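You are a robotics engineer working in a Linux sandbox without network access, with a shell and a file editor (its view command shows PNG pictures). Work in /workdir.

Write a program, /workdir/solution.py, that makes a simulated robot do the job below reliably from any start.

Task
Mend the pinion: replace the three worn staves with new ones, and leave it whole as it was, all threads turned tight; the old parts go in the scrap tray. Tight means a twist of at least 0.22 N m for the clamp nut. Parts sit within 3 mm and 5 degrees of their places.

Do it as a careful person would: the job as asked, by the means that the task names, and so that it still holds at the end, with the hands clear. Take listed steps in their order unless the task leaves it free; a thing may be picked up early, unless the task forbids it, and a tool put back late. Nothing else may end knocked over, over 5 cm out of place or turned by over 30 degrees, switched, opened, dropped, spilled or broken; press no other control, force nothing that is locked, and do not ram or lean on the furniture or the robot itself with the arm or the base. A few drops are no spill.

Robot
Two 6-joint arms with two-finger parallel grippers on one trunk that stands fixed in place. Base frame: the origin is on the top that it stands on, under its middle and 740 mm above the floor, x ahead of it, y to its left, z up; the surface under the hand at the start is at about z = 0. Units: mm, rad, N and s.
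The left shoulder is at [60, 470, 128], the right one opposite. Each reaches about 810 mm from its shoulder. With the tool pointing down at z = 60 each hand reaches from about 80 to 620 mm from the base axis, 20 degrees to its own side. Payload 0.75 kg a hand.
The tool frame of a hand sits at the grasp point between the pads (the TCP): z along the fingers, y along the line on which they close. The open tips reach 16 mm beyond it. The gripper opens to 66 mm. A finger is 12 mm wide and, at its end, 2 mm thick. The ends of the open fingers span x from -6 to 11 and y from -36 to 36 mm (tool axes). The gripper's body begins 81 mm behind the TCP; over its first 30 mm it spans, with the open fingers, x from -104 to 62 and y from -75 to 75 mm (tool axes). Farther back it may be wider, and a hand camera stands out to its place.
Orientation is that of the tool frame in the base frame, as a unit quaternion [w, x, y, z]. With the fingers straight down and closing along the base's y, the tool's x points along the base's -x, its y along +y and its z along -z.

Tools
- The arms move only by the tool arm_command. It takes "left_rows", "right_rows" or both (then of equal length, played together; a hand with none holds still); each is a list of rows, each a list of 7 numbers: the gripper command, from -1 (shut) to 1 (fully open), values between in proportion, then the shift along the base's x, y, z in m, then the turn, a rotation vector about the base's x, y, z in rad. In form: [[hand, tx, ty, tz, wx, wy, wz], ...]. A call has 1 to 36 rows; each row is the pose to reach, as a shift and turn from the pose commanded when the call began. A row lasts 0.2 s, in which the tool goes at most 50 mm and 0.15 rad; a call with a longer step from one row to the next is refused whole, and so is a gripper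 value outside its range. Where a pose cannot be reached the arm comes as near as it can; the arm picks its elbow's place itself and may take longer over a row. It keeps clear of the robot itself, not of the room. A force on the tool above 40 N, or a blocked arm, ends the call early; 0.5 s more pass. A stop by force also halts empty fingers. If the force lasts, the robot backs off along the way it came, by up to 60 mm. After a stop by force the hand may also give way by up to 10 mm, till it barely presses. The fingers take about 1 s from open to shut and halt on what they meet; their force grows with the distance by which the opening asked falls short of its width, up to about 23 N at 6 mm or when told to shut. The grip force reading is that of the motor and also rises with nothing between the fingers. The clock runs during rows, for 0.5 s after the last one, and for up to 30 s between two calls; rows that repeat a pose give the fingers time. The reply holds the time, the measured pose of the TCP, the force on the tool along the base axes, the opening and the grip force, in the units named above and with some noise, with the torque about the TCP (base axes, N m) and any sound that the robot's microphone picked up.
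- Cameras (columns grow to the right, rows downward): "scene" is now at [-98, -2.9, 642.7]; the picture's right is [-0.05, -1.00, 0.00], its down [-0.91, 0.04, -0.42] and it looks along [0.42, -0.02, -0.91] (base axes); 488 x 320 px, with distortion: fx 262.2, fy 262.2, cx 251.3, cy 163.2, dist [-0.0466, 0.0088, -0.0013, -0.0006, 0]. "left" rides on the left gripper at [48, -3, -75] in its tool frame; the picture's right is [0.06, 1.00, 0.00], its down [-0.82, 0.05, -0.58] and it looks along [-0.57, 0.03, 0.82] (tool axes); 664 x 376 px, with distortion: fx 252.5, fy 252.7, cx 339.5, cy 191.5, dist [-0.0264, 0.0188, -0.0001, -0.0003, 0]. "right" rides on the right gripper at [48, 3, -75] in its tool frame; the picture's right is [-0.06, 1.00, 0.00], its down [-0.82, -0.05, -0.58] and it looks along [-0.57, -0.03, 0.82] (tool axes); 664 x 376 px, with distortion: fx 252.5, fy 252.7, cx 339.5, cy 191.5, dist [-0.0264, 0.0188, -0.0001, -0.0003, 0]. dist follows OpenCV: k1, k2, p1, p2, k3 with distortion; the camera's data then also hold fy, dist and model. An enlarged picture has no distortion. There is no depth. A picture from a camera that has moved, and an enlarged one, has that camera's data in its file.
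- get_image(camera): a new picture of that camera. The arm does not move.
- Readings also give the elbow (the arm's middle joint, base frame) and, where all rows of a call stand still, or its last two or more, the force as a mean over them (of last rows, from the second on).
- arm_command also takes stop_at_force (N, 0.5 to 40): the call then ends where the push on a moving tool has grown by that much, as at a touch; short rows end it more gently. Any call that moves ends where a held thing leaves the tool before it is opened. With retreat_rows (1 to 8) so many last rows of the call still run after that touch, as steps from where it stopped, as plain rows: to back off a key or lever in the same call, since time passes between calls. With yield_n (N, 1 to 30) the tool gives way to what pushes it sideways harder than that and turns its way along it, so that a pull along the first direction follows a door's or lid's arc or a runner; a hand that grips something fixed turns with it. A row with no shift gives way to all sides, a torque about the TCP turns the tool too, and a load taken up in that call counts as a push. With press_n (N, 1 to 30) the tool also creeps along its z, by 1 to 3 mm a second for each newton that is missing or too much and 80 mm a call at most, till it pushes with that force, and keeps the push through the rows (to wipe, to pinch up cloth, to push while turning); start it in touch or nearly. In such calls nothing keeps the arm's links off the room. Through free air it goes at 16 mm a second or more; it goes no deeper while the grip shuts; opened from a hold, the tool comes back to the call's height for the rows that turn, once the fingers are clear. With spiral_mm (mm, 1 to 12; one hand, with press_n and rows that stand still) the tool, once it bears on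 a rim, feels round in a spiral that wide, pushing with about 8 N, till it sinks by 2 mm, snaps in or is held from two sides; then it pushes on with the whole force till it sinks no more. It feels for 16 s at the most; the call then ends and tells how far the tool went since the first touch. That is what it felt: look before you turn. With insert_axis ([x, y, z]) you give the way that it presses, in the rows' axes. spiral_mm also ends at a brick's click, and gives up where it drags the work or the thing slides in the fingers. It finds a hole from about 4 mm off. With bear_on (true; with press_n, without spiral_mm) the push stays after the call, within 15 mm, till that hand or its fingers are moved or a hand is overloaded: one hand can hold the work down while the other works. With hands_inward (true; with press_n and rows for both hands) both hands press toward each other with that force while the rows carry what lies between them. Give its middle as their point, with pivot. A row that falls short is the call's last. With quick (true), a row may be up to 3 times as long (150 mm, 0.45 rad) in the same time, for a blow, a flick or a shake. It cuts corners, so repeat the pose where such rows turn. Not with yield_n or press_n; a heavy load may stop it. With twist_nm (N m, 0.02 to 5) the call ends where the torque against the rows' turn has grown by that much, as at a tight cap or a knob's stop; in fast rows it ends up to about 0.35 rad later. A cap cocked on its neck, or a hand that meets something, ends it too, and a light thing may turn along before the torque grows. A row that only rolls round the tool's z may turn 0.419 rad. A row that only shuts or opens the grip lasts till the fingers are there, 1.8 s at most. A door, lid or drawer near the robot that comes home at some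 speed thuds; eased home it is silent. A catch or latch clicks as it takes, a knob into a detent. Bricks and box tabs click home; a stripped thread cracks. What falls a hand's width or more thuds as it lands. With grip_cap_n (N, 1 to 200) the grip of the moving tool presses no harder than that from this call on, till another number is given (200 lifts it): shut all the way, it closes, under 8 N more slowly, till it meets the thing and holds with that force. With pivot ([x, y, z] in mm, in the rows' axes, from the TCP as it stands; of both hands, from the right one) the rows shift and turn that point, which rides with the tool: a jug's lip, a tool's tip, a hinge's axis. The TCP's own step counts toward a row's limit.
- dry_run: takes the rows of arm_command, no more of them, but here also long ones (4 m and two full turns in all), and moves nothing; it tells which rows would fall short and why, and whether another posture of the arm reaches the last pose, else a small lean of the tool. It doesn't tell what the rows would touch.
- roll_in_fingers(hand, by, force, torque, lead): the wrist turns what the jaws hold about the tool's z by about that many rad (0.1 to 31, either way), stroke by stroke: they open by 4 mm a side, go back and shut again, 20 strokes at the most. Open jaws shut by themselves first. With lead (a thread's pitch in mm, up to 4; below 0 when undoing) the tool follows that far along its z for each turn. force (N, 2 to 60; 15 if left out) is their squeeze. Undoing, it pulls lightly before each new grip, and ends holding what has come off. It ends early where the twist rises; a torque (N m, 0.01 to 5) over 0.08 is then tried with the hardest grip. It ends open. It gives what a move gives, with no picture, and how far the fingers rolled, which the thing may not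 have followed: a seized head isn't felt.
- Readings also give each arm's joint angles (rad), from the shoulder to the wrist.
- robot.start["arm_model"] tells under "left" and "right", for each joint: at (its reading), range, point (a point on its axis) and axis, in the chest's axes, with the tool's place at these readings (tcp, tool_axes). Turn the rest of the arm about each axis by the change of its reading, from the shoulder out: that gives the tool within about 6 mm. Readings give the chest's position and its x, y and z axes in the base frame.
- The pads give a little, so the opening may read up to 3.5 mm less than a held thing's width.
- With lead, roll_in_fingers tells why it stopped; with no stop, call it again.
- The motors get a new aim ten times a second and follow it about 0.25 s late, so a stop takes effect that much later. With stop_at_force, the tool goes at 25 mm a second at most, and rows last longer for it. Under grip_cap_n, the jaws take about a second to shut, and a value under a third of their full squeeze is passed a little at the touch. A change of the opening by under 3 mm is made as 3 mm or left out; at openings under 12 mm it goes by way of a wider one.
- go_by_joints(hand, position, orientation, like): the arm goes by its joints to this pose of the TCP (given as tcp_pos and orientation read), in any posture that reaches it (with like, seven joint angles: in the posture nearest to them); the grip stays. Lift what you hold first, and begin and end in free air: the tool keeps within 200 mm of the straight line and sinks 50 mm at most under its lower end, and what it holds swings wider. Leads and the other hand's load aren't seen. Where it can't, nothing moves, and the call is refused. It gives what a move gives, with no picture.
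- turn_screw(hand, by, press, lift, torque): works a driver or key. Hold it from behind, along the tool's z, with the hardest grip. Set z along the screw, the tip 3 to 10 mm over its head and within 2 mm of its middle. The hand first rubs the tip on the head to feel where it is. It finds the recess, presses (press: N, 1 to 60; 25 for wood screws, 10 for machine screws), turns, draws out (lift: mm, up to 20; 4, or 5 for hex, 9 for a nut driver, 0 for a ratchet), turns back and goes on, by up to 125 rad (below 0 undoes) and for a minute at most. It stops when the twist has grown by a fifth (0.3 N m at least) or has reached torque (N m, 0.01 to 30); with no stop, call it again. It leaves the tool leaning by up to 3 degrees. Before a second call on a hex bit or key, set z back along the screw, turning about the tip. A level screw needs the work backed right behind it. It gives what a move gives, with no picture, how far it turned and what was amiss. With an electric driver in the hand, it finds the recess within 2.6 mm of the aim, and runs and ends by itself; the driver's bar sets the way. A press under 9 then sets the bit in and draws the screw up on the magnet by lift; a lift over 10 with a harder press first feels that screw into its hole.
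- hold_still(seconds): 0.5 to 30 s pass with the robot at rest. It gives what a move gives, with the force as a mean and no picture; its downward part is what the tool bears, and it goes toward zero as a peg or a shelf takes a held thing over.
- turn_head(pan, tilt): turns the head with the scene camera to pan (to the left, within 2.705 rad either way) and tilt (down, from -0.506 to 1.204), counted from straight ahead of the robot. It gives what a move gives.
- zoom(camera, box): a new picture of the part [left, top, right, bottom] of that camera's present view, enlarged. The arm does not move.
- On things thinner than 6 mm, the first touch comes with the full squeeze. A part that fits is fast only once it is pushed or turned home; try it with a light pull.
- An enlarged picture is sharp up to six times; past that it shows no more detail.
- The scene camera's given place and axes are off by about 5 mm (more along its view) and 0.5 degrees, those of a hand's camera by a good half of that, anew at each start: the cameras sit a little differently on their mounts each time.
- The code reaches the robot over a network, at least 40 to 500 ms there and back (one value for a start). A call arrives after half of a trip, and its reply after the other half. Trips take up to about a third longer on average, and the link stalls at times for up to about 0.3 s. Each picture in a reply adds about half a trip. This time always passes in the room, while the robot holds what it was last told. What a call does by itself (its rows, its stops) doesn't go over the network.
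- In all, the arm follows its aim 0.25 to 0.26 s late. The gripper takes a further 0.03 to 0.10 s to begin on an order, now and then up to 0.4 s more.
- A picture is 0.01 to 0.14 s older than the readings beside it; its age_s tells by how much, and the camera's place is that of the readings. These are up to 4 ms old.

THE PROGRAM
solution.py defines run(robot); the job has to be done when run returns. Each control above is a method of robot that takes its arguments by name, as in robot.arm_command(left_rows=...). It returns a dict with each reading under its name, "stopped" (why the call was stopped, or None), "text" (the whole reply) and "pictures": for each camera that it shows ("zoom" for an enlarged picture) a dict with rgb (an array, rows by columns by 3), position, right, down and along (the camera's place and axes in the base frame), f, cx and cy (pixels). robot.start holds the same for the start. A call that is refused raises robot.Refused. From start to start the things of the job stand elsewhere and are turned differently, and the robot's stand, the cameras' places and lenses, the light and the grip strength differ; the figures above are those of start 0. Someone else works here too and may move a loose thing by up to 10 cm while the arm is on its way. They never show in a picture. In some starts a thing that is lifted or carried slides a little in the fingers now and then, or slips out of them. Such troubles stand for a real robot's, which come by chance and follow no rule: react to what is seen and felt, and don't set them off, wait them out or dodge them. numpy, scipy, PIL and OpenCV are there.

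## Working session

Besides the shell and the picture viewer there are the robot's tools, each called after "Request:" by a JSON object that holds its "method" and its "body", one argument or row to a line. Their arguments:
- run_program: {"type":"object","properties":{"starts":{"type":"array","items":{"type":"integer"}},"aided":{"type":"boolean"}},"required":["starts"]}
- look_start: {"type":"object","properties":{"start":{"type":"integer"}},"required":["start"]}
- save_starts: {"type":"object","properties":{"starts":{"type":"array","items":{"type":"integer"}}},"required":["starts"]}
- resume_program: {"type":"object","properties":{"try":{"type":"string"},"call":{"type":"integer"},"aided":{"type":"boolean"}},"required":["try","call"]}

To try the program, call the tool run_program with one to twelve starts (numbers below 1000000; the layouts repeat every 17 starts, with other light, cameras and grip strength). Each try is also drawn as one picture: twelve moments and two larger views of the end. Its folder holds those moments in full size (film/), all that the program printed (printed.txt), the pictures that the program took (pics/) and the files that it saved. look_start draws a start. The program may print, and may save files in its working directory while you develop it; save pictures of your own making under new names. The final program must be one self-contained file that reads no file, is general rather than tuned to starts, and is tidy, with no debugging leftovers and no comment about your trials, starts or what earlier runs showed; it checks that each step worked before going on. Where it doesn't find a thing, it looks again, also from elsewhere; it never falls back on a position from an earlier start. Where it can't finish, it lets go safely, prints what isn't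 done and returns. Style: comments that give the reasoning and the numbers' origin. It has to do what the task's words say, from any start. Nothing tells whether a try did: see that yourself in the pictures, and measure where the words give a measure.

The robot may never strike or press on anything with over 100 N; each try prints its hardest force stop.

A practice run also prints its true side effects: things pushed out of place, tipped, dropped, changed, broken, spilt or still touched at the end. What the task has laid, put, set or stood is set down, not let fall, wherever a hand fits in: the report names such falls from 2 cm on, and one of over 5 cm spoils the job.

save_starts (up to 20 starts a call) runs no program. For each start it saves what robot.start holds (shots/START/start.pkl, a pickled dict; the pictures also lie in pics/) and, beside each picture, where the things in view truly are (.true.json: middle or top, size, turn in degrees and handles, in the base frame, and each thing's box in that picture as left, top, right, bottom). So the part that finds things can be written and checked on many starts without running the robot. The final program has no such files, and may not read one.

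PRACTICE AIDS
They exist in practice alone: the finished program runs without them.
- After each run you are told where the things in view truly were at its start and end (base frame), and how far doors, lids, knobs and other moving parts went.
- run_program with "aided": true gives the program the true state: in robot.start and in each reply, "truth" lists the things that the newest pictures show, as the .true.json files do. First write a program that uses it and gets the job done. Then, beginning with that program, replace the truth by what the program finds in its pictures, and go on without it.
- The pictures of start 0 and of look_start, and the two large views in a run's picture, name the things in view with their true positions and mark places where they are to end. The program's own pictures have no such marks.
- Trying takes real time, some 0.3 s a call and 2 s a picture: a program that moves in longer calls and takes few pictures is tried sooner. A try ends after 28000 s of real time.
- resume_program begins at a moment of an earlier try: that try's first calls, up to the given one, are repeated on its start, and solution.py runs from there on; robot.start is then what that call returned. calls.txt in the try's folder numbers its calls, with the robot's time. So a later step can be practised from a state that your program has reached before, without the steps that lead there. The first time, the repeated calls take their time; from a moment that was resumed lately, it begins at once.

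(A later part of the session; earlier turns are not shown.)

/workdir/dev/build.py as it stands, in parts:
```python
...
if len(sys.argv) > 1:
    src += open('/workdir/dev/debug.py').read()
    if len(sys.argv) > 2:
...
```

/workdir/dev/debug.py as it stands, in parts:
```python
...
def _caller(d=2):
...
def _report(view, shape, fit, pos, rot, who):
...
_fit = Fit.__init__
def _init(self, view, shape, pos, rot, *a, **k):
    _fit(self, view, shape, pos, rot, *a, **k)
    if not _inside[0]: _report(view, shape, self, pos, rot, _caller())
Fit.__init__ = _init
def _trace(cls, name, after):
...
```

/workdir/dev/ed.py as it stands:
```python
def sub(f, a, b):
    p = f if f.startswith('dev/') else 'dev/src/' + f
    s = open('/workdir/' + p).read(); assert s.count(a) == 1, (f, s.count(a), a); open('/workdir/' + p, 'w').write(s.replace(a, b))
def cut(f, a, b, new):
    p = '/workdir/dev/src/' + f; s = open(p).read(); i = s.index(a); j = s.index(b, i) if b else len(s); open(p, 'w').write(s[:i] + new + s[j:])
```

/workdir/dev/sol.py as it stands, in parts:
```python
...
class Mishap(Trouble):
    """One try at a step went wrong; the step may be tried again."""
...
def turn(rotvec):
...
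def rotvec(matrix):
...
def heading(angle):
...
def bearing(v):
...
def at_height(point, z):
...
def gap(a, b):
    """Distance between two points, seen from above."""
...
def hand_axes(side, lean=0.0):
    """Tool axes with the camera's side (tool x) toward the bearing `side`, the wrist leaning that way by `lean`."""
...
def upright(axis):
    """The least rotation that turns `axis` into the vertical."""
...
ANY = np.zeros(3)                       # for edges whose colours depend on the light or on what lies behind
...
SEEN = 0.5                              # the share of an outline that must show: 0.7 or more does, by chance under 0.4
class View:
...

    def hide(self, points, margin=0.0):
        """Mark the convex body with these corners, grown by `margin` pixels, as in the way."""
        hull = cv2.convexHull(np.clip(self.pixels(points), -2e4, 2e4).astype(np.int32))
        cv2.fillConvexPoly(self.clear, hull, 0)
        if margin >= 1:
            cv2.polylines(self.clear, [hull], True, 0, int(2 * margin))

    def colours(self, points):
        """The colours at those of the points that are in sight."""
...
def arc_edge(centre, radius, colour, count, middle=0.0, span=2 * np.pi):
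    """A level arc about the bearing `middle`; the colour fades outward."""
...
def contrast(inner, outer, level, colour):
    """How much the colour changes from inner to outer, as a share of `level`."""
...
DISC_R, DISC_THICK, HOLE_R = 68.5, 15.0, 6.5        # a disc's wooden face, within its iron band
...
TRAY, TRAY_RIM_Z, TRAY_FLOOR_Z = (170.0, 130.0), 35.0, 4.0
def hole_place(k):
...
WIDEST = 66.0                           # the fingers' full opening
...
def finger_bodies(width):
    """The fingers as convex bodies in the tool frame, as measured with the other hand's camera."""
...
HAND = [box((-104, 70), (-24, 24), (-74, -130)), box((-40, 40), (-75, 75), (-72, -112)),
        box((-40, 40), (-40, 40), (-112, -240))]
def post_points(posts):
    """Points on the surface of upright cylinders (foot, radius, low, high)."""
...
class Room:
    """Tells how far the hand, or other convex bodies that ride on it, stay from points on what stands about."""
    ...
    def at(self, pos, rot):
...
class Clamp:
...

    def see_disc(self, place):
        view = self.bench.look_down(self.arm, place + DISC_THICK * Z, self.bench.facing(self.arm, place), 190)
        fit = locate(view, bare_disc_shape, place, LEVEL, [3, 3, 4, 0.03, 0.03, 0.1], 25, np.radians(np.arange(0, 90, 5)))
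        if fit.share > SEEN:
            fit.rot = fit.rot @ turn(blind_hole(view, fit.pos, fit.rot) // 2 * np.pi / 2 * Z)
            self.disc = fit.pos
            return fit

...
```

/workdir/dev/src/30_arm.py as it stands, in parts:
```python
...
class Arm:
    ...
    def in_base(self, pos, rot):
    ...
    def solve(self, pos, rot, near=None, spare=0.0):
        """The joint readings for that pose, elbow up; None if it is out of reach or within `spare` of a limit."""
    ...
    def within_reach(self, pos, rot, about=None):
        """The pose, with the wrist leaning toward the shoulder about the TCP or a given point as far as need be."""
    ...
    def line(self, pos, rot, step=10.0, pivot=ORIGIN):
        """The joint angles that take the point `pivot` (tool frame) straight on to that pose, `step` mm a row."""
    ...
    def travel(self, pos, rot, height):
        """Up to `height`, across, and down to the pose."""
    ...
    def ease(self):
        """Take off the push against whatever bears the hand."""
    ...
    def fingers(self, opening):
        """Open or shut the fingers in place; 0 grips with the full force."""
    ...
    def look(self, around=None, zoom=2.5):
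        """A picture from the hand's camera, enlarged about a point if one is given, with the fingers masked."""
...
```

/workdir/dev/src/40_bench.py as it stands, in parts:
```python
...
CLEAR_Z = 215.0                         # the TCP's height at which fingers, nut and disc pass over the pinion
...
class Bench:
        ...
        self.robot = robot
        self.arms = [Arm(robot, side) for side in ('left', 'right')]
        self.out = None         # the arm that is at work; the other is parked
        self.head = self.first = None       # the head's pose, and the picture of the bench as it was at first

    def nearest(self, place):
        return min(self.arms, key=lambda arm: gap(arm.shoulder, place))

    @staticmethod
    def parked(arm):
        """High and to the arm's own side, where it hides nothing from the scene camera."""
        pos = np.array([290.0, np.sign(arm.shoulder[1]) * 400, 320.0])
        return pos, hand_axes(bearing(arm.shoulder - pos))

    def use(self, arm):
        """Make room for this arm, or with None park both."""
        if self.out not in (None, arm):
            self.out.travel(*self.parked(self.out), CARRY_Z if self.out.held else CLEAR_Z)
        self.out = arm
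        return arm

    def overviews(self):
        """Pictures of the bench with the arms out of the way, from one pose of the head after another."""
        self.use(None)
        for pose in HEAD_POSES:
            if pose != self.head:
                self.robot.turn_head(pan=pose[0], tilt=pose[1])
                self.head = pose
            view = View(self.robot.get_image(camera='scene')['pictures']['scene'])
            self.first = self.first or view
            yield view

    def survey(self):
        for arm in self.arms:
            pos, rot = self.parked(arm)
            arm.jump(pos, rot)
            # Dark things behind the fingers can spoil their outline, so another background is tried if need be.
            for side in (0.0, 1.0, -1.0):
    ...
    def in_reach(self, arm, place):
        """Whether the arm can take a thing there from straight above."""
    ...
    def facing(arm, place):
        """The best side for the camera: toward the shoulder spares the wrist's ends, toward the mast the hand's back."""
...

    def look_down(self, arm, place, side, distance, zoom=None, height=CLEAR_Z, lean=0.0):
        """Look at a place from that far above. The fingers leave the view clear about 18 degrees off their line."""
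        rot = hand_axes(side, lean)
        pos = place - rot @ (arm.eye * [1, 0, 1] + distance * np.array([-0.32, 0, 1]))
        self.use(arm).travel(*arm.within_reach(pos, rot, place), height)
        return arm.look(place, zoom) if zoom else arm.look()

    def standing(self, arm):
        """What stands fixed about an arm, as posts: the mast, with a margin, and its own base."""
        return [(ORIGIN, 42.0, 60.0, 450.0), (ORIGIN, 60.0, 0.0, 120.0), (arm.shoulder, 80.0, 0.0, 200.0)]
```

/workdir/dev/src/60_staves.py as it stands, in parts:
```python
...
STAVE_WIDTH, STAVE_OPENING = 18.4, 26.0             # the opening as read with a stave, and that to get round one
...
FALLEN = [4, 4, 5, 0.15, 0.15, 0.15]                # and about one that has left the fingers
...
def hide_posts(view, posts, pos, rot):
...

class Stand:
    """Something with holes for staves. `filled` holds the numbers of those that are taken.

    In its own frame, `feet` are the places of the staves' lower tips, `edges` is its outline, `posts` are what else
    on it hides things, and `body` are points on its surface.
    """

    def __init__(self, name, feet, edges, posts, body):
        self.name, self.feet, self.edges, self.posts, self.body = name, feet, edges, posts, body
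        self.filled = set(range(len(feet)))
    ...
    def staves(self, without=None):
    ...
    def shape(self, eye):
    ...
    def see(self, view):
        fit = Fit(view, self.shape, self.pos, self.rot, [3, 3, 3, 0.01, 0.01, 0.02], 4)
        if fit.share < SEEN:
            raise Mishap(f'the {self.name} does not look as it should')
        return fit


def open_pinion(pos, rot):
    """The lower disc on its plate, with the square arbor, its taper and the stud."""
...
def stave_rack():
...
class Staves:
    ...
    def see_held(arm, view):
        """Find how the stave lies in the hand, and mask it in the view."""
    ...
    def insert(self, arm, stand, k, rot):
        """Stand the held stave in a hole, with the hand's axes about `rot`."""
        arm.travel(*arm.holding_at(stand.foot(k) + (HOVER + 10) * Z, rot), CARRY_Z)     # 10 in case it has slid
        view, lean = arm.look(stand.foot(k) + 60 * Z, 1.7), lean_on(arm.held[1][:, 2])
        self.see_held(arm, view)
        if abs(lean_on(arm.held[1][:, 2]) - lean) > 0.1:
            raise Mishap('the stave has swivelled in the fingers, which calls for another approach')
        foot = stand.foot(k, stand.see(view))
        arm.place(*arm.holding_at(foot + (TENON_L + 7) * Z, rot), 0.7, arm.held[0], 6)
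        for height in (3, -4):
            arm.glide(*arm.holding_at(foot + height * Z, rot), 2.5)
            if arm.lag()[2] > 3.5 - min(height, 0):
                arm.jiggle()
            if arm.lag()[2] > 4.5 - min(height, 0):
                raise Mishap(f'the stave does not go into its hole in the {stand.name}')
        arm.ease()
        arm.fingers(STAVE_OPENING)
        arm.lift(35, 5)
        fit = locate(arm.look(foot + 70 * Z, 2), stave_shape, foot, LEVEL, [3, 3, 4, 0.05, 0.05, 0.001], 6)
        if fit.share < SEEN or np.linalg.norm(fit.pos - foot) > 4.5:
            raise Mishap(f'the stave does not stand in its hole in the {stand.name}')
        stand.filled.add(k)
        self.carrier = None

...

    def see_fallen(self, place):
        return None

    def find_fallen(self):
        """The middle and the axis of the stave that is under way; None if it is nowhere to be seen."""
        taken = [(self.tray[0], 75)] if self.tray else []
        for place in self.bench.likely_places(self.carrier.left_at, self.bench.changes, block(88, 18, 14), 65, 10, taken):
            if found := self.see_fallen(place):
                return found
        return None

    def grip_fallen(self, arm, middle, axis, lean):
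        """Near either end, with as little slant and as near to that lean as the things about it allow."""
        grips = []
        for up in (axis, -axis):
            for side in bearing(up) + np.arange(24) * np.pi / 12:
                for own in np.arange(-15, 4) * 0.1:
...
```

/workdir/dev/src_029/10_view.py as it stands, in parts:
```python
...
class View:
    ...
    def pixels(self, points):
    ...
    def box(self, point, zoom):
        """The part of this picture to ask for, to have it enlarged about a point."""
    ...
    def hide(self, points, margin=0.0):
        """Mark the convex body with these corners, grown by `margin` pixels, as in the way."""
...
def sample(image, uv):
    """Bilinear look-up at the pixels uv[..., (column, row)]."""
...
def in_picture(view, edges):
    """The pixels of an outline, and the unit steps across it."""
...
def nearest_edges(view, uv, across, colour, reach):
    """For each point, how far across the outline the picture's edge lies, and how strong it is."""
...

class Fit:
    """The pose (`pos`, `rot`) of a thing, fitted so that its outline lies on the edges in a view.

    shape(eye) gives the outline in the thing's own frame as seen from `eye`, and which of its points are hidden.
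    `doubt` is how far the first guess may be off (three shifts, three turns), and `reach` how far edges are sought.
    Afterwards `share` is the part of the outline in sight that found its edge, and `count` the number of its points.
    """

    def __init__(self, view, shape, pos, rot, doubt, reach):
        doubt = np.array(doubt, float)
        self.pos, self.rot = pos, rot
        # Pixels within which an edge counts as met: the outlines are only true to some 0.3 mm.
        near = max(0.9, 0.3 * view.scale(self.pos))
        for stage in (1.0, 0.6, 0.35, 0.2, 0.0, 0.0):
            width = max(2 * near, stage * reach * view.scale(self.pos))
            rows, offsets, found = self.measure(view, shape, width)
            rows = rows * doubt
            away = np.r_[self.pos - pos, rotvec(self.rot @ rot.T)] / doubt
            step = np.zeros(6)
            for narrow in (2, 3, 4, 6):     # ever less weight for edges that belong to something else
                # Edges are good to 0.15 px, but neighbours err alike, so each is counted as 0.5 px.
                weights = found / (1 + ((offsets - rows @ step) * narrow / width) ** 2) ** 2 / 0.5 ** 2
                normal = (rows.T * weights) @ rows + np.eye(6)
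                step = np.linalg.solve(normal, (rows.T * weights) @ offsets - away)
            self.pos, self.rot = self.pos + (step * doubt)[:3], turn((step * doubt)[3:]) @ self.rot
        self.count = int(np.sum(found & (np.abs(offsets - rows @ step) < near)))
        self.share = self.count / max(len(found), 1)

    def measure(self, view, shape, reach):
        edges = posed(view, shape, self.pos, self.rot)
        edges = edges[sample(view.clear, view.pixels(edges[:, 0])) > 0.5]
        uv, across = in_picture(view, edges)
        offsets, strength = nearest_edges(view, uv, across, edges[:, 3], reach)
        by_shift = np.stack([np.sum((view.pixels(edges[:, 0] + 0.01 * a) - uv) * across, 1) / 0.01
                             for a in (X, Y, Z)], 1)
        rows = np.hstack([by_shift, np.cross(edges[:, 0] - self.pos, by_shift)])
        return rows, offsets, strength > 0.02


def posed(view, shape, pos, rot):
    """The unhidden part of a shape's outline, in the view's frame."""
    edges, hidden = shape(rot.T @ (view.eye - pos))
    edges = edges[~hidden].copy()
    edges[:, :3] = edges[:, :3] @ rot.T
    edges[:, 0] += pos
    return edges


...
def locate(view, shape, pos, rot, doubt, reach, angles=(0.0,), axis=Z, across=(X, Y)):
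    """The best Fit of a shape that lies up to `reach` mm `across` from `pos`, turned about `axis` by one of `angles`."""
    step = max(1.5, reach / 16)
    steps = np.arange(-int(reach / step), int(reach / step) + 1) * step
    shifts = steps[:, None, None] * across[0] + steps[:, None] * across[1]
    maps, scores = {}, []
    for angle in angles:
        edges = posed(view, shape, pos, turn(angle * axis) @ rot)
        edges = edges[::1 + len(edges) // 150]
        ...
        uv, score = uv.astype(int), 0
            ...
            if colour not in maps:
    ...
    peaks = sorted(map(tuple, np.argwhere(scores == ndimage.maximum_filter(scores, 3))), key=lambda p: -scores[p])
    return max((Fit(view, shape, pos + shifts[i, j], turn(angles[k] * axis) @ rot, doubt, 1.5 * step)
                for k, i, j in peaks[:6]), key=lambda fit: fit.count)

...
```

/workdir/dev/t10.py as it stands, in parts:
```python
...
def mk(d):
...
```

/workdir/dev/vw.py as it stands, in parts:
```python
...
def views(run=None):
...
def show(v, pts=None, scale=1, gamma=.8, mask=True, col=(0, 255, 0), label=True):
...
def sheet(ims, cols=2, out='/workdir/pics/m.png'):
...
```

```bash
cd /workdir && python3 - <<'EOF'
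import sys; sys.path.insert(0,'dev')
from ed import *
cut('10_view.py', "class Fit:", "def posed(", '''class Fit:
    """The pose (`pos`, `rot`) of a thing, fitted so that its outline lies on the edges in one view or several.

    shape(eye) gives the outline in the thing's own frame as seen from `eye`, and which of its points are hidden.
    `doubt` is how far the first guess may be off (three shifts, three turns), and `reach` how far edges are sought.
    Afterwards `share` is the part of the outline in sight that found its edge, and `count` the number of its points.
    """

    def __init__(self, views, shape, pos, rot, doubt, reach):
        doubt = np.array(doubt, float)
        self.pos, self.rot = pos, rot
        # Pixels within which an edge counts as met: the outlines are only true to some 0.3 mm, and the places of
        # several views to 1 mm.
        scale = views[0].scale(self.pos)
        near = max(0.9, scale * (0.3 if len(views) == 1 else 1.3))
        for stage in (1.0, 0.6, 0.35, 0.2, 0.0, 0.0):
            width = max(2 * near, stage * reach * scale)
            rows, offsets, found = map(np.concatenate, zip(*(self.measure(view, shape, width) for view in views)))
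            rows = rows * doubt
            away = np.r_[self.pos - pos, rotvec(self.rot @ rot.T)] / doubt
            step = np.zeros(6)
            for narrow in (2, 3, 4, 6):     # ever less weight for edges that belong to something else
                # Edges are good to 0.15 px, but neighbours err alike, so each is counted as 0.5 px.
                weights = found / (1 + ((offsets - rows @ step) * narrow / width) ** 2) ** 2 / 0.5 ** 2
                normal = (rows.T * weights) @ rows + np.eye(6)
                step = np.linalg.solve(normal, (rows.T * weights) @ offsets - away)
            self.pos, self.rot = self.pos + (step * doubt)[:3], turn((step * doubt)[3:]) @ self.rot
        self.count = int(np.sum(found & (np.abs(offsets - rows @ step) < near)))
        self.share = self.count / max(len(found), 1)

    def measure(self, view, shape, reach):
        edges = posed(view, shape, self.pos, self.rot)
        edges = edges[sample(view.clear, view.pixels(edges[:, 0])) > 0.5]
        uv, across = in_picture(view, edges)
        offsets, strength = nearest_edges(view, uv, across, edges[:, 3], reach)
        by_shift = np.stack([np.sum((view.pixels(edges[:, 0] + 0.01 * a) - uv) * across, 1) / 0.01
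                             for a in (X, Y, Z)], 1)
        rows = np.hstack([by_shift, np.cross(edges[:, 0] - self.pos, by_shift)])
        return rows, offsets, strength > 0.02


''')
sub('10_view.py', "return max((Fit(view, shape,", "return max((Fit([view], shape,")
sub('60_staves.py', "fit = Fit(view, self.shape, self.pos, self.rot, [3, 3, 3, 0.01, 0.01, 0.02], 4)", "fit = Fit([view], self.shape, self.pos, self.rot, [1.5, 1.5, 2, 0.01, 0.01, 0.02], 4)")
sub('dev/debug.py', """    _fit(self, view, shape, pos, rot, *a, **k)
    if not _inside[0]: _report(view, shape, self, pos, rot, _caller())""", """    _fit(self, view, shape, pos, rot, *a, **k)
    if not _inside[0]:
        for v in view: _report(v, shape, self, pos, rot, _caller())""")
EOF
python3 dev/build.py dev/y1.py
cat > dev/t14.py <<'EOF'
from t10 import *
import time
PALE, WORN = (-0.24, -0.09), (-0.33, -0.44)
def tinted(view, tint):
    logs = np.log(view.soft)
    chroma = -np.diff(logs, axis=2)
    wood = (view.clear > 0.5) & (chroma[..., 0] > np.median(chroma[view.clear > 0.5, 0]))
    away = (chroma - np.median(chroma[wood], 0) - tint) / [0.1, 0.18]
    return np.exp(-0.5 * np.sum(away ** 2, 2) ** 2 / 2) * (logs[..., 1] > np.median(logs[wood, 1]) - 0.6)

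def loose_stave(views, place, tint):
    maps = [cv2.GaussianBlur(((2.5 * tinted(view, tint) - 1.5) * view.clear).astype(np.float32), (0, 0), 3) for view in views]
    def evidence(points):
        return sum(sample(m, view.pixels(points)) for m, view in zip(maps, views))
    steps = np.arange(-100, 101, 4)
    points = at_height(place, 0) + box(steps, steps, range(10, 110, 4))
    middles = points[np.argsort(-evidence(points))[:400]]
    i = np.arange(200) + 0.5
    axes = np.stack([np.cos(2.4 * i), np.sin(2.4 * i), 0 * i], 1) * np.sqrt(1 - (i / 200) ** 2)[:, None] + (i / 200)[:, None] * Z
    scores = evidence(middles[:, None, None] + axes[:, None] * np.linspace(-44, 44, 9)[:, None]).mean(2)
    fits = []
    for _ in range(4):
        i, j = np.unravel_index(scores.argmax(), scores.shape)
        fit = Fit(views, middle_shape, middles[i], upright(axes[j]).T, FALLEN, 6); fit.score = scores[i, j]; fit.after = evidence(fit.pos + np.linspace(-36, 36, 9)[:, None] * fit.rot[:, 2]).mean()
        fits.append(fit)
        scores[np.ix_(np.linalg.norm(middles - middles[i], axis=1) < 8, np.abs(axes @ axes[j]) > 0.97)] = -9
    return fits, maps

if __name__ == '__main__':
  ims = []
  for run, g, lost in pickle.load(open('/tmp/fallen.pkl', 'rb')):
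    V = [mk(d) for d in g]; d = g[0]
    cage, rack = open_pinion(*d['cage'][:2]), stave_rack(); cage.filled = d['cage'][2]; rack.pos, rack.rot, rack.filled = d['rack']
    for v in V:
        for s in (cage, rack):
            if s.pos is not None: hide_posts(v, s.posts + s.staves(), s.pos, s.rot)
        v.hide(d['tray'][0] + box((-88, 88), (-68, 68), (0, 36)) @ turn(d['tray'][1] * Z).T)
    t = time.time()
    fits, maps = loose_stave(V, d['place'], WORN if rack.pos is None else PALE)
    f = max(fits, key=lambda f: f.count)
    print(run, d['call'], f'{time.time() - t:.1f}s', [f'{x.score:.1f}>{x.after:.1f} {x.share:.2f} {x.count}' for x in fits], f.pos, f.rot[:, 2], '' if not lost else (f.pos - lost[0]))
    if run.endswith(('start9', 'start2')) or d['call'] == 248:
        ims += [show(v, posed(v, middle_shape, f.pos, f.rot), .6)[:180] for v in V]
  sheet(ims, 3)
EOF
cd dev && python3 t14.py
```

```text
/030_start1 248 0.4s ['0.9>-0.2 0.96 232', '0.9>-0.2 0.95 231', '0.5>-0.0 0.50 112', '0.4>0.7 0.45 107'] [326.48 244.67  15.28] [ 0.93 -0.34  0.16] [ 1.24 -0.98 -0.72]
/030_start1 276 0.3s ['0.7>0.6 0.52 165', '0.6>0.4 0.53 130', '0.4>-0.1 0.55 163', '0.3>0.1 0.88 212'] [145.04 178.6   10.42] [-0.83  0.55  0.01] [ 0.8  -0.05  0.42]
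/030_start1 355 0.4s ['0.3>-0.8 0.79 252', '0.1>0.3 0.42 135', '-0.1>-0.2 0.36 79', '-0.1>-0.5 0.27 87'] [462.62 252.94  15.03] [-0.97  0.18  0.16] [ 1.38 -1.7   0.03]
/030_start1 367 0.3s ['-0.1>-0.1 0.38 66', '-0.1>-0.1 0.35 77', '-0.1>-0.3 0.35 79', '-0.2>-0.1 0.30 44'] [485.27 376.49 105.05] [ 0.37 -0.72  0.59] [ 24.03 121.85  90.05]
/030_start1 379 0.3s ['0.4>-0.8 0.73 233', '0.1>-0.5 0.44 140', '0.0>-0.5 0.42 135', '-0.1>-0.2 0.36 75'] [462.87 252.99  14.76] [-0.97  0.18  0.16] [ 1.63 -1.65 -0.24]
030_start14 280 0.3s ['1.2>0.6 0.50 158', '1.1>0.4 0.72 228', '0.9>0.8 0.44 139', '0.8>1.2 0.39 125'] [226.08 282.05  56.27] [-0.01  0.02  1.  ] [-0.4   1.75  2.27]
/030_start2 212 0.3s ['1.8>1.1 0.28 57', '1.8>1.0 0.35 78', '1.7>1.1 0.31 74', '1.7>1.9 0.39 109'] [47.12  6.47 11.22] [-0.17  0.4   0.9 ] 
/030_start2 222 0.3s ['0.2>0.5 0.29 85', '0.1>0.2 0.33 84', '0.0>0.1 0.27 60', '0.0>0.2 0.33 91'] [10.66 32.91 44.4 ] [-0.88  0.39  0.28] 
/030_start2 230 0.3s ['2.4>2.6 0.35 108', '2.3>2.4 0.32 97', '2.3>2.5 0.29 88', '2.3>2.6 0.34 92'] [ 303.01 -194.08   18.68] [-0.41 -0.76  0.51] 
/030_start2 237 0.3s ['-0.2>-0.2 0.24 67', '-0.3>-0.3 0.25 74', '-0.3>-0.4 0.18 52', '-0.4>-0.3 0.22 64'] [324.47 132.95 102.75] [-0.47  0.58  0.66] 
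/030_start2 245 0.3s ['2.2>2.2 0.18 47', '2.2>2.1 0.20 48', '2.2>2.2 0.19 48', '2.2>1.9 0.29 69'] [496.48  16.64  19.4 ] [0.03 0.97 0.23] 
/030_start2 251 0.3s ['nan>nan 0.22 40', 'nan>nan 0.19 40', 'nan>nan 0.22 29', 'nan>nan 0.23 49'] [495.44 379.62  35.41] [-0.54  0.84  0.03] 
/030_start2 260 0.3s ['1.2>1.3 0.38 73', '1.1>1.1 0.48 82', '1.0>0.9 0.40 55', '0.9>0.7 0.29 63'] [ 193.36 -213.56   98.07] [-0.63  0.4   0.67] 
/030_start2 268 0.3s ['1.1>0.9 0.33 75', '1.0>1.0 0.30 61', '1.0>1.0 0.20 41', '1.0>0.9 0.34 60'] [ 475.1  -155.59  101.61] [-0.13 -0.66  0.74] 
/030_start2 275 0.3s ['nan>nan 0.22 38', 'nan>nan 0.16 24', 'nan>nan 0.23 23', 'nan>nan 0.16 32'] [626.6  216.96  31.11] [0.35 0.93 0.05] 
/030_start8 248 0.3s ['2.0>2.2 0.66 178', '2.0>2.1 0.82 215', '1.9>2.1 0.48 140', '1.8>2.1 0.71 183'] [122.92 278.23  20.74] [ 0.14 -0.94  0.31] [-0.57  2.63 -0.26]
/030_start8 274 0.3s ['nan>nan 0.19 32', 'nan>nan 0.36 54', 'nan>nan 0.27 26', 'nan>nan 0.22 43'] [543.2  285.75  36.92] [-0.89 -0.43 -0.17] [ 83.71 -88.86  26.92]
/030_start9 309 0.3s ['0.9>0.8 0.39 39', '0.9>0.8 0.45 69', '0.9>0.8 0.70 74', '0.9>0.8 0.46 76'] [349.58 -40.95  21.74] [-0.1  -0.34  0.94] [ 14.49  -0.68 -52.26]
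numpy/_core/fromnumeric.py:3860: RuntimeWarning: Mean of empty slice.
  return _methods._mean(a, axis=axis, dtype=dtype,
numpy/_core/_methods.py:144: RuntimeWarning: invalid value encountered in divide
  ret = ret.dtype.type(ret / rcount)
numpy/_core/_methods.py:136: RuntimeWarning: invalid value encountered in divide
  ret = um.true_divide(
```

```bash
cd /workdir && python3 - <<'EOF'
import sys; sys.path.insert(0,'dev')
from ed import *
sub('10_view.py', '''        hull = cv2.convexHull(np.clip(self.pixels(points), -2e4, 2e4).astype(np.int32))
        cv2.fillConvexPoly(self.clear, hull, 0)
        if margin >= 1:
            cv2.polylines(self.clear, [hull], True, 0, int(2 * margin))
''', '''        if np.all((points - self.eye) @ self.rot[:, 2] > 0):
            hull = cv2.convexHull(np.clip(self.pixels(points), -2e4, 2e4).astype(np.int32))
            cv2.fillConvexPoly(self.clear, hull, 0)
            cv2.polylines(self.clear, [hull], True, 0, int(2 * margin))
''')
sub('10_view.py', "def hide(self, points, margin=0.0):", "def hide(self, points, margin=2.0):")
EOF
python3 dev/build.py dev/y1.py; python3 - <<'EOF'
import sys; sys.path.insert(0,'/workdir/dev')
from sol import *
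for b in finger_bodies(66):
    eye=np.array([48,3,-75.]); along=np.array([-.57,-.03,.82]); print(((b-eye)@along).round(0))
EOF
cat > dev/t15.py <<'EOF'
from t14 import *
for run, g, lost in pickle.load(open('/tmp/fallen.pkl', 'rb')):
    if not lost: continue
    out = []
    for d in g:
        v = mk(d)
        logs = np.log(v.soft); chroma = -np.diff(logs, axis=2)
        wood = (v.clear > 0.5) & (chroma[..., 0] > np.median(chroma[v.clear > 0.5, 0]))
        c = v.colours(lost[0] + np.linspace(-30, 30, 20)[:, None] * lost[1])
        if len(c): out.append(np.r_[np.median(-np.diff(np.log(c), axis=1), 0) - np.median(chroma[wood], 0), np.median(np.log(c[:, 1])) - np.median(logs[wood, 1])])
    print(run, *out)
EOF
cd dev; python3 t15.py
```

```text
[104. 104.  98.  98.  79.  80.  59.  59.  61.  62.  29.  30.  38.  38.
  14.  14.]
[102. 102.  96.  96.  77.  77.  57.  56.  59.  58.  27.  26.  35.  35.
  11.  11.]
/030_start1 [-0.28 -0.1   0.72] [-0.23  0.05  0.61] [-0.41 -0.32  0.88]
/030_start1 [-0.28 -0.08  0.76] [-0.21  0.09  0.55] [-0.39 -0.26  0.93]
/030_start1 [-0.37 -0.22  0.77] [-0.31 -0.07  0.78] [-0.47 -0.36  0.86]
/030_start1 [-0.43 -0.22  0.77] [-0.32 -0.06  0.74] [-0.48 -0.37  0.86]
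/030_start1 [-0.37 -0.21  0.76] [-0.31 -0.07  0.78] [-0.44 -0.37  0.87]
030_start14 [-0.23 -0.09  0.55] [-0.13  0.15  0.12] [-0.3  -0.23  0.69]
/030_start8 [-0.27 -0.12  0.7 ] [-0.26 -0.14  0.69] [-0.34 -0.17  0.88]
/030_start8 [-0.36 -0.24  0.73] [-0.27 -0.03  0.72] [-0.33 -0.35  0.67]
/030_start9 [-0.2   0.1   0.53] [-0.26  0.01  0.8 ] [-0.3  -0.35 -0.35]
```

```bash
cd /workdir && cat > dev/t14.py <<'EOF'
from t10 import *
import time
def stave_like(view, place):
    """From 0 to 1: less red than the bench, neither dark nor the rack's dull green, and under 35 mm across."""
    logs = np.log(view.soft)
    redness = logs[..., 0] - logs[..., 1]
    red, green, blue = (logs - np.median(logs[(view.clear > 0.5) & (redness > np.median(redness[view.clear > 0.5]))], 0)).transpose(2, 0, 1)
    like = np.clip((green - red - 0.08) / 0.1, 0, 1) * (red > np.where(1.6 * green - 0.6 * blue - red > 0.18, -0.05, -0.6))
    like = cv2.GaussianBlur(like.astype(np.float32), (0, 0), 1)
    return cv2.morphologyEx(like, cv2.MORPH_TOPHAT, cv2.getStructuringElement(cv2.MORPH_ELLIPSE, (int(40 * view.scale(place)),) * 2))

def loose_stave(views, place, n=6):
    maps = [cv2.GaussianBlur(((2.5 * stave_like(view, place) - 1.5) * view.clear).astype(np.float32), (0, 0), 4) for view in views]
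    def evidence(points):
        return sum(sample(m, view.pixels(points)) for m, view in zip(maps, views))
    steps = np.arange(-100, 101, 4)
    points = at_height(place, 0) + box(steps, steps, range(10, 110, 4))
    middles = points[np.argsort(-evidence(points))[:500]]
    i = np.arange(300) + 0.5
    axes = np.stack([np.cos(2.4 * i), np.sin(2.4 * i), 0 * i], 1) * np.sqrt(1 - (i / 300) ** 2)[:, None] + (i / 300)[:, None] * Z
    scores = evidence(middles[:, None, None] + axes[:, None] * np.linspace(-46, 46, 9)[:, None]).mean(2)
    fits = []
    for _ in range(n):
        i, j = np.unravel_index(scores.argmax(), scores.shape)
        fit = Fit(views, middle_shape, middles[i], upright(axes[j]).T, FALLEN, 6); fit.score = scores[i, j]; fit.after = evidence(fit.pos + np.linspace(-36, 36, 9)[:, None] * fit.rot[:, 2]).mean()
        fits.append(fit)
        scores[np.ix_(np.linalg.norm(middles - middles[i], axis=1) < 7, np.abs(axes @ axes[j]) > 0.98)] = -9
    return fits, maps

if __name__ == '__main__':
  ims = []
  for run, g, lost in pickle.load(open('/tmp/fallen.pkl', 'rb')):
    V = [mk(d) for d in g]; d = g[0]
    cage, rack = open_pinion(*d['cage'][:2]), stave_rack(); cage.filled = d['cage'][2]; rack.pos, rack.rot, rack.filled = d['rack']
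    for v in V:
        for s in (cage, rack):
            if s.pos is not None: hide_posts(v, s.posts + s.staves(), s.pos, s.rot)
        v.hide(d['tray'][0] + box((-88, 88), (-68, 68), (0, 36)) @ turn(d['tray'][1] * Z).T)
    t = time.time()
    fits, maps = loose_stave(V, d['place'])
    f = max(fits, key=lambda f: f.count)
    print(run, d['call'], f'{time.time() - t:.1f}s', *[f'{x.score:.1f}>{x.after:.1f} {x.share:.2f} {x.count} |' for x in fits], f.pos, f.rot[:, 2], '' if not lost else (f.pos - lost[0]))
    if run.endswith(('start9')) or d['call'] in (212, 260, 280):
        ims += [show(v, posed(v, middle_shape, f.pos, f.rot), .8)[:240] for v in V]
        if run.endswith('start9'): ims += [cv2.resize(np.dstack([np.clip((m + 1.5) * 100, 0, 255).astype(np.uint8)] * 3), None, fx=.8, fy=.8)[:240] for m in maps]
  sheet(ims, 3)
EOF
cd dev && python3 t14.py
```

```text
/030_start1 248 0.7s 2.1>2.7 0.95 229 | 1.9>2.5 0.58 148 | 1.9>2.7 0.94 228 | 1.8>2.5 0.57 142 | 1.7>2.7 0.94 227 | 1.7>2.6 0.56 135 | [326.46 244.66  15.23] [ 0.93 -0.34  0.16] [ 1.22 -0.98 -0.77]
/030_start1 276 0.5s 2.2>2.7 0.96 227 | 2.1>2.7 0.97 225 | 2.0>2.6 0.52 122 | 1.8>2.4 0.58 143 | 1.8>2.3 0.55 163 | 1.8>2.7 0.96 228 | [145.01 178.67  10.31] [-0.83  0.55 -0.  ] [0.77 0.02 0.31]
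/030_start1 355 0.5s 2.3>2.7 0.41 129 | 2.2>2.7 0.87 278 | 2.0>2.4 0.47 150 | 1.9>2.4 0.33 106 | 1.9>2.7 0.88 280 | 1.8>2.4 0.49 157 | [462.47 253.    15.09] [-0.97  0.18  0.15] [ 1.23 -1.64  0.09]
/030_start1 367 0.5s 2.3>2.7 0.42 132 | 2.2>2.7 0.81 259 | 2.0>2.4 0.50 158 | 1.9>2.4 0.36 117 | 1.9>2.7 0.83 265 | 1.8>2.1 0.40 127 | [462.57 252.95  14.61] [-0.97  0.18  0.15] [ 1.33 -1.7  -0.39]
/030_start1 379 0.6s 2.3>2.6 0.42 132 | 2.2>2.7 0.85 270 | 2.1>2.5 0.49 157 | 1.9>2.4 0.36 117 | 1.9>2.7 0.84 267 | 1.8>2.6 0.46 146 | [462.76 253.05  14.69] [-0.97  0.18  0.15] [ 1.52 -1.59 -0.31]
030_start14 280 0.6s 1.6>1.9 0.83 263 | 1.4>1.9 0.83 263 | 1.3>2.0 0.44 141 | 1.2>1.9 0.82 260 | 1.1>2.0 0.55 176 | 1.1>1.9 0.79 251 | [226.4  281.35  55.05] [ 0. -0.  1.] [-0.08  1.05  1.05]
/030_start2 212 0.5s 0.8>0.8 0.52 62 | 0.8>0.8 0.52 56 | 0.8>0.8 0.49 60 | 0.8>0.8 0.23 20 | 0.8>0.8 0.43 46 | 0.8>0.8 0.37 44 | [144.63 -40.85  28.12] [-0.21 -0.04  0.98] 
/030_start2 222 0.6s 2.2>2.5 0.24 70 | 2.2>2.5 0.24 67 | 2.2>2.5 0.21 59 | 2.1>2.2 0.31 82 | 2.1>2.5 0.20 66 | 2.1>2.4 0.33 92 | [-12.61  40.31  20.27] [-0.29  0.22  0.93] 
/030_start2 230 0.6s 2.5>2.5 0.35 98 | 2.5>2.6 0.34 97 | 2.5>2.2 0.35 84 | 2.4>2.4 0.39 110 | 2.4>2.4 0.30 85 | 2.4>2.5 0.32 72 | [ 301.89 -231.15    9.66] [-0.26 -0.95  0.15] 
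/030_start2 237 0.5s -0.0>-0.0 0.45 99 | -0.0>-0.4 0.48 108 | -0.1>-0.2 0.43 95 | -0.2>-0.3 0.51 101 | -0.2>-0.2 0.51 114 | -0.2>-0.5 0.54 128 | [154.76 312.95 103.62] [0.39 0.51 0.77] 
/030_start2 245 0.5s -1.2>-1.2 0.19 25 | -1.3>-1.2 0.24 33 | -1.3>-1.2 0.22 34 | -1.4>-1.3 0.24 33 | -1.4>-1.5 0.28 44 | -1.4>-1.3 0.24 40 | [683.43  97.3   98.31] [-0.79  0.22  0.57] 
/030_start2 251 0.6s -0.8>-0.8 0.34 67 | -0.8>-0.9 0.38 78 | -0.9>-1.0 0.29 57 | -0.9>-0.9 0.32 57 | -0.9>-0.9 0.44 82 | -0.9>-0.8 0.34 67 | [523.18 552.69 103.14] [-0.42  0.42  0.81] 
/030_start2 260 0.6s 1.1>1.1 0.38 71 | 1.0>0.9 0.42 76 | 0.9>0.9 0.39 83 | 0.9>1.0 0.37 54 | 0.8>0.8 0.38 81 | 0.8>0.5 0.43 87 | [ 181.4  -215.4   102.81] [-0.72  0.39  0.57] 
/030_start2 268 0.6s -0.6>-0.6 0.39 91 | -0.6>-0.6 0.27 64 | -0.7>-0.6 0.37 85 | -0.7>-0.6 0.41 94 | -0.7>-0.7 0.35 86 | -0.8>-0.8 0.39 86 | [ 506.02 -156.5    96.44] [-0.16 -0.25  0.96] 
/030_start2 275 0.5s -1.0>-1.0 0.17 19 | -1.0>-1.0 0.28 33 | -1.0>-1.0 0.20 21 | -1.0>-1.0 0.21 22 | -1.1>-1.0 0.26 28 | -1.1>-1.0 0.24 29 | [692.19 371.49 106.  ] [-0.47  0.38  0.8 ] 
/030_start8 248 0.6s 2.4>2.8 0.70 182 | 2.3>2.8 0.54 149 | 2.1>2.8 0.54 146 | 2.0>2.9 0.81 211 | 2.0>2.8 0.63 181 | 2.0>2.9 0.80 210 | [122.91 278.2   20.68] [ 0.14 -0.94  0.31] [-0.58  2.59 -0.32]
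/030_start8 274 0.7s 2.3>2.8 0.62 150 | 2.1>2.8 0.49 110 | 2.0>2.8 0.63 151 | 1.9>2.7 0.51 115 | 1.9>2.6 0.37 119 | 1.9>2.8 0.65 154 | [462.91 372.1   14.67] [0.98 0.18 0.06] [ 3.42 -2.51  4.67]
/030_start9 309 0.7s 0.9>0.9 0.42 67 | 0.9>1.0 0.45 69 | 0.9>0.9 0.43 44 | 0.9>0.9 0.35 33 | 0.9>0.9 0.44 69 | 0.9>0.9 0.38 45 | [347.64 -37.28  23.25] [-0.07 -0.4   0.92] [ 12.55   2.99 -50.75]
```

View /workdir/pics/m.png

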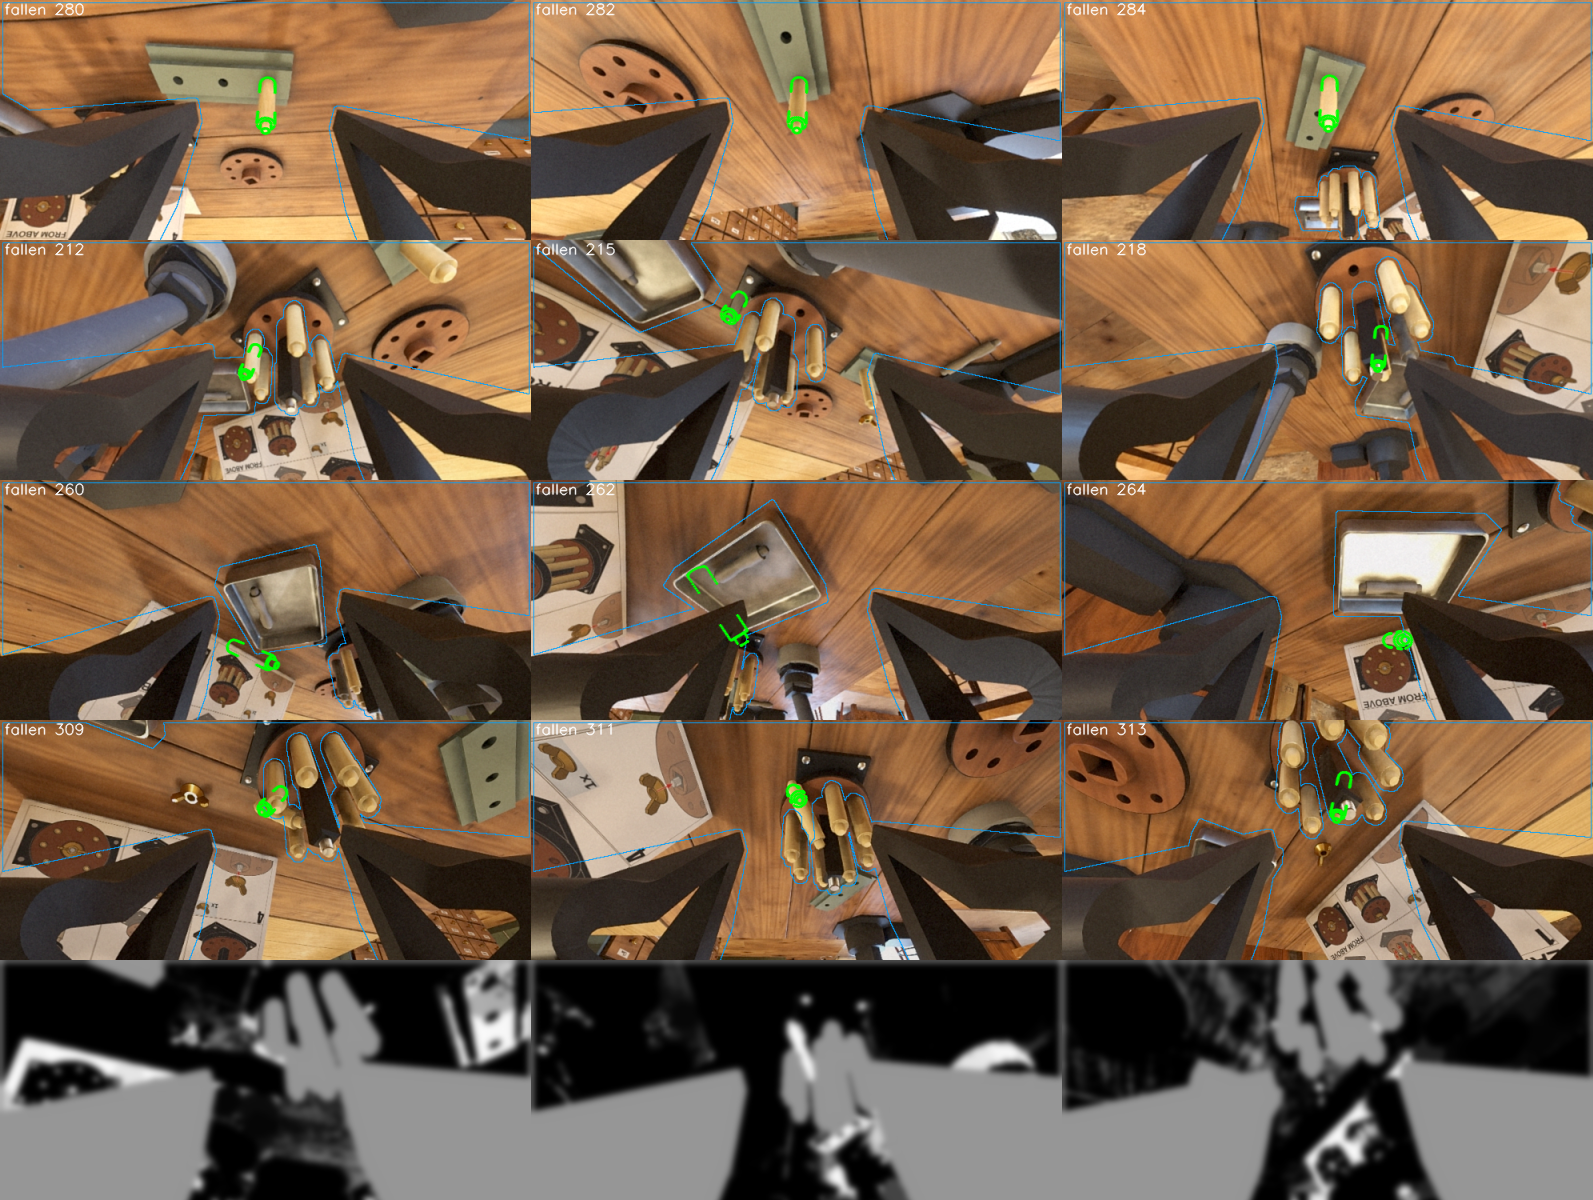

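```bash
cd /workdir && python3 - <<'EOF'
import sys; sys.path.insert(0,'dev')
from ed import *
cut('40_bench.py', "    def look_down(self, arm, place", "    def standing(", '''    @staticmethod
    def vantage(arm, place, side, distance, lean=0.0):
        """The pose for seeing a place from that far. The fingers leave the view clear some 18 degrees off their line."""
        rot = hand_axes(side, lean)
        return arm.within_reach(place - rot @ (arm.eye * [1, 0, 1] + distance * np.array([-0.32, 0, 1])), rot, place)

    def look_down(self, arm, place, side, distance, zoom=None, height=CLEAR_Z):
        self.use(arm).travel(*self.vantage(arm, place, side, distance), height)
        return arm.look(place, zoom) if zoom else arm.look()

    def look_round(self, place):
        """Slanting views of a place from one side after another; by the pinion, from outside it first."""
        arm = self.use(self.nearest(place))
        arm.opening, room = WIDEST, Room(HAND, post_points(self.standing(arm)))
        first = bearing(place - self.centre) if gap(place, self.centre) < 110 else self.facing(arm, place)
        for side in first + np.array([0, 1.1, -1.1, 2.1, -2.1, np.pi]):
            pose = self.vantage(arm, place, side, 260, 0.3)
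            if room.at(*pose) > 20:
                arm.travel(*pose, CLEAR_Z)
                yield arm.look()

''')
cut('60_staves.py', "    def see_fallen(self, place):", "    def find_fallen(", '''    def see_fallen(self, place):
        """Look round a place for a stave that is neither in a known hole nor in the tray."""
        views = []
        for view in self.bench.look_round(at_height(place, 70 if gap(place, self.cage.pos) < DISC_R else 30)):
            for stand in (self.cage, self.rack):
                if stand.pos is not None:
                    hide_posts(view, stand.posts + stand.staves(), stand.pos, stand.rot)
            if self.tray:
                view.hide(self.tray[0] + box((-0.5, 0.5), (-0.5, 0.5), (0, 1)) * (*TRAY, TRAY_RIM_Z) @ turn(self.tray[1] * Z).T)
            views.append(view)
            if len(views) >= 3:
                # Only the pinion can hide a stave from so many sides.
                if (fit := loose_stave(views, place)) or gap(place, self.cage.pos) > 110:
                    return fit

''')
sub('60_staves.py', '''            if found := self.see_fallen(place):
                return found
''', '''            if self.bench.in_reach(self.bench.nearest(place), place) and (fit := self.see_fallen(place)):
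                return fit.pos, fit.rot[:, 2]
''')
sub('60_staves.py', '''class Stand:
''', '''def stave_like(view, place):
    """From 0 to 1 for each pixel: less red than the bench, neither dark nor the rack's dull green, and narrow."""
    logs, clear = np.log(view.soft), view.clear > 0.5
    redness = logs[..., 0] - logs[..., 1]
    red, green, blue = (logs - np.median(logs[clear & (redness > np.median(redness[clear]))], 0)).transpose(2, 0, 1)
    # Against the bench a new stave has 0.13 to 0.45 more green than red, and a worn one 0.3; the rack is dimmer.
    like = np.clip((green - red - 0.08) / 0.1, 0, 1) * (red > np.where(1.6 * green - 0.6 * blue - red > 0.18, -0.05, -0.6))
    spot = cv2.getStructuringElement(cv2.MORPH_ELLIPSE, (int(40 * view.scale(place)),) * 2)
    return cv2.morphologyEx(cv2.GaussianBlur(like.astype(np.float32), (0, 0), 1), cv2.MORPH_TOPHAT, spot)


def loose_stave(views, place):
    """The Fit, about its middle, of a stave that lies any way within 100 mm of the place; None if there is none."""
    votes = [cv2.GaussianBlur((2.5 * stave_like(view, place) - 1.5) * view.clear, (0, 0), 4) for view in views]

    def support(points):
        """1 for each view that has a stave's colour there, -1.5 for each that has another."""
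        return sum(sample(vote, view.pixels(points)) for vote, view in zip(votes, views))
    steps, rises = np.arange(-100, 101, 4), (np.arange(300) + 0.5) / 300
    points = at_height(place, 0) + box(steps, steps, range(10, 110, 4))
    middles = points[np.argsort(-support(points))[:500]]
    axes = np.array([np.sqrt(1 - z * z) * heading(2.4 * i) + z * Z for i, z in enumerate(rises)])   # an even spiral
    scores, fits = support(middles[:, None, None] + axes[:, None] * np.linspace(-46, 46, 9)[:, None]).mean(2), []
    while scores.max() > 1.1 and len(fits) < 12:
        i, j = np.unravel_index(scores.argmax(), scores.shape)
        # A shoulder is easily taken for a tip, so each line is tried at three places along it.
        fits += [Fit(views, middle_shape, middles[i] + slide * axes[j], upright(axes[j]).T, FALLEN, 6)
                 for slide in (-7, 0, 7)]
        scores[np.ix_(np.linalg.norm(middles - middles[i], axis=1) < 10, np.abs(axes @ axes[j]) > 0.98)] = 0
    return max((fit for fit in fits if fit.share > SEEN), key=lambda fit: fit.count, default=None)


class Stand:
''')
sub('60_staves.py', '''        arm.ease()
        arm.fingers(STAVE_OPENING)
''', '''        arm.ease()
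        arm.see_held(arm.look(foot + 60 * Z, 1.7), stave_shape)
        if np.linalg.norm(arm.in_base(*arm.held)[0] - foot) > 6:
            raise Mishap(f'the stave has missed its hole in the {stand.name}')
        arm.fingers(STAVE_OPENING)
''')
EOF
python3 dev/build.py dev/y1.py
cat > dev/t14.py <<'EOF'
from t10 import *
import time
if __name__ == '__main__':
  ims = []
  for run, g, lost in pickle.load(open('/tmp/fallen.pkl', 'rb')):
    V = [mk(d) for d in g]; d = g[0]
    cage, rack = open_pinion(*d['cage'][:2]), stave_rack(); cage.filled = d['cage'][2]; rack.pos, rack.rot, rack.filled = d['rack']
    for v in V:
        for s in (cage, rack):
            if s.pos is not None: hide_posts(v, s.posts + s.staves(), s.pos, s.rot)
        v.hide(d['tray'][0] + box((-88, 88), (-68, 68), (0, 36)) @ turn(d['tray'][1] * Z).T)
    t = time.time()
    f = loose_stave(V, d['place'])
    print(run, d['call'], f'{time.time() - t:.1f}s', *([f.share, f.count, f.pos, f.rot[:, 2], '' if not lost else (f.pos - lost[0])] if f else [None, lost]))
EOF
cd dev && python3 t14.py
```

```text
/030_start1 248 0.9s 0.9545454545454546 231 [326.46 244.66  15.24] [ 0.93 -0.34  0.16] [ 1.22 -0.98 -0.76]
/030_start1 276 0.7s 0.9620253164556962 228 [145.02 178.67  10.3 ] [-0.83  0.55 -0.  ] [0.78 0.02 0.3 ]
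/030_start1 355 0.9s 0.8805031446540881 280 [462.49 253.    15.1 ] [-0.97  0.18  0.15] [ 1.25 -1.64  0.1 ]
/030_start1 367 0.7s 0.8301886792452831 264 [462.57 252.95  14.63] [-0.97  0.18  0.15] [ 1.33 -1.69 -0.37]
/030_start1 379 0.8s 0.839622641509434 267 [462.76 253.05  14.68] [-0.97  0.18  0.15] [ 1.52 -1.59 -0.32]
030_start14 280 0.9s 0.8301886792452831 264 [226.46 281.23  54.89] [ 0. -0.  1.] [-0.02  0.93  0.89]
/030_start2 212 0.4s None None
/030_start2 222 0.8s None None
/030_start2 230 0.7s None None
/030_start2 237 0.4s None None
/030_start2 245 0.4s None None
/030_start2 251 0.4s None None
/030_start2 260 0.5s None None
/030_start2 268 0.5s None None
/030_start2 275 0.4s None None
/030_start8 248 0.8s 0.8174904942965779 215 [122.93 278.23  20.71] [ 0.14 -0.94  0.31] [-0.56  2.62 -0.29]
/030_start8 274 0.9s 0.7008547008547008 164 [463.66 372.15  14.97] [0.98 0.18 0.05] [ 4.17 -2.46  4.97]
/030_start9 309 0.5s None (array([335.09, -40.26,  74.  ]), array([-0.45,  0.45,  0.77]))
```

```bash
cd /workdir && cat > dev/t15.py <<'EOF'
import sys; sys.path.insert(0,'/workdir/dev')
from vw import *
ims = []
for run in sorted(glob.glob('/workdir/runs/02[679]*') + glob.glob('/workdir/runs/03*')):
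    for v in views(run):
        if v.tag != 'see_disc': continue
        pos, rot = v.d['fit']
        def change(k):
            middle = hole_place(k) + DISC_THICK * Z
            inner, outer = (sample(v.soft, v.pixels(pos + arc_edge(middle, r, ANY, 24)[:, 0] @ rot.T)) for r in (HOLE_R - 1.5, HOLE_R + 2))
            return np.mean(contrast(inner, outer, (inner + outer) / 2, ANY))
        c = np.array([change(k) for k in range(8)]); s = np.sort(c[::2])
        vis = [int(sample(v.clear, v.pixels(pos + rot @ (hole_place(k) + 15 * Z))) > .5) for k in range(8)]
        if s[1] / s[0] < 2.5 or np.argmin(c) % 2:
            print(run[-11:], v.d['call'], pos, c, vis); ims.append(show(v, v.d['pts'][::3], 1.5)[:330, 300:720])
sheet(ims[:12], 4)
EOF
python3 dev/t15.py
```

```text
/026_start3 296 [ 85.21 240.15   1.04] [0.06 0.05 0.17 0.06 0.06 1.28 0.21 1.42] [1, 1, 1, 1, 0, 1, 0, 1]
027_start10 268 [103.97 238.38  -0.66] [1.37 1.47 1.33 1.27 0.14 1.27 0.19 1.32] [1, 1, 1, 1, 0, 1, 1, 1]
/027_start5 265 [ 121.08 -190.67   -0.28] [0.02 1.23 0.05 1.39 1.28 1.45 1.32 1.25] [1, 1, 0, 1, 1, 1, 1, 1]
/030_start0 142 [200.16  38.17 111.67] [0.24 0.19 0.22 0.31 0.31 0.03 0.15 0.3 ] [0, 1, 1, 1, 1, 0, 1, 1]
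/030_start0 146 [121.43 286.19  -1.49] [0.04 0.12 0.07 0.39 0.48 0.08 0.19 0.04] [1, 1, 1, 1, 1, 0, 1, 1]
/030_start0 150 [141.11 438.8   -0.31] [0.03 0.03 0.04 0.03 0.13 0.07 0.06 0.07] [1, 0, 1, 1, 1, 1, 1, 0]
```

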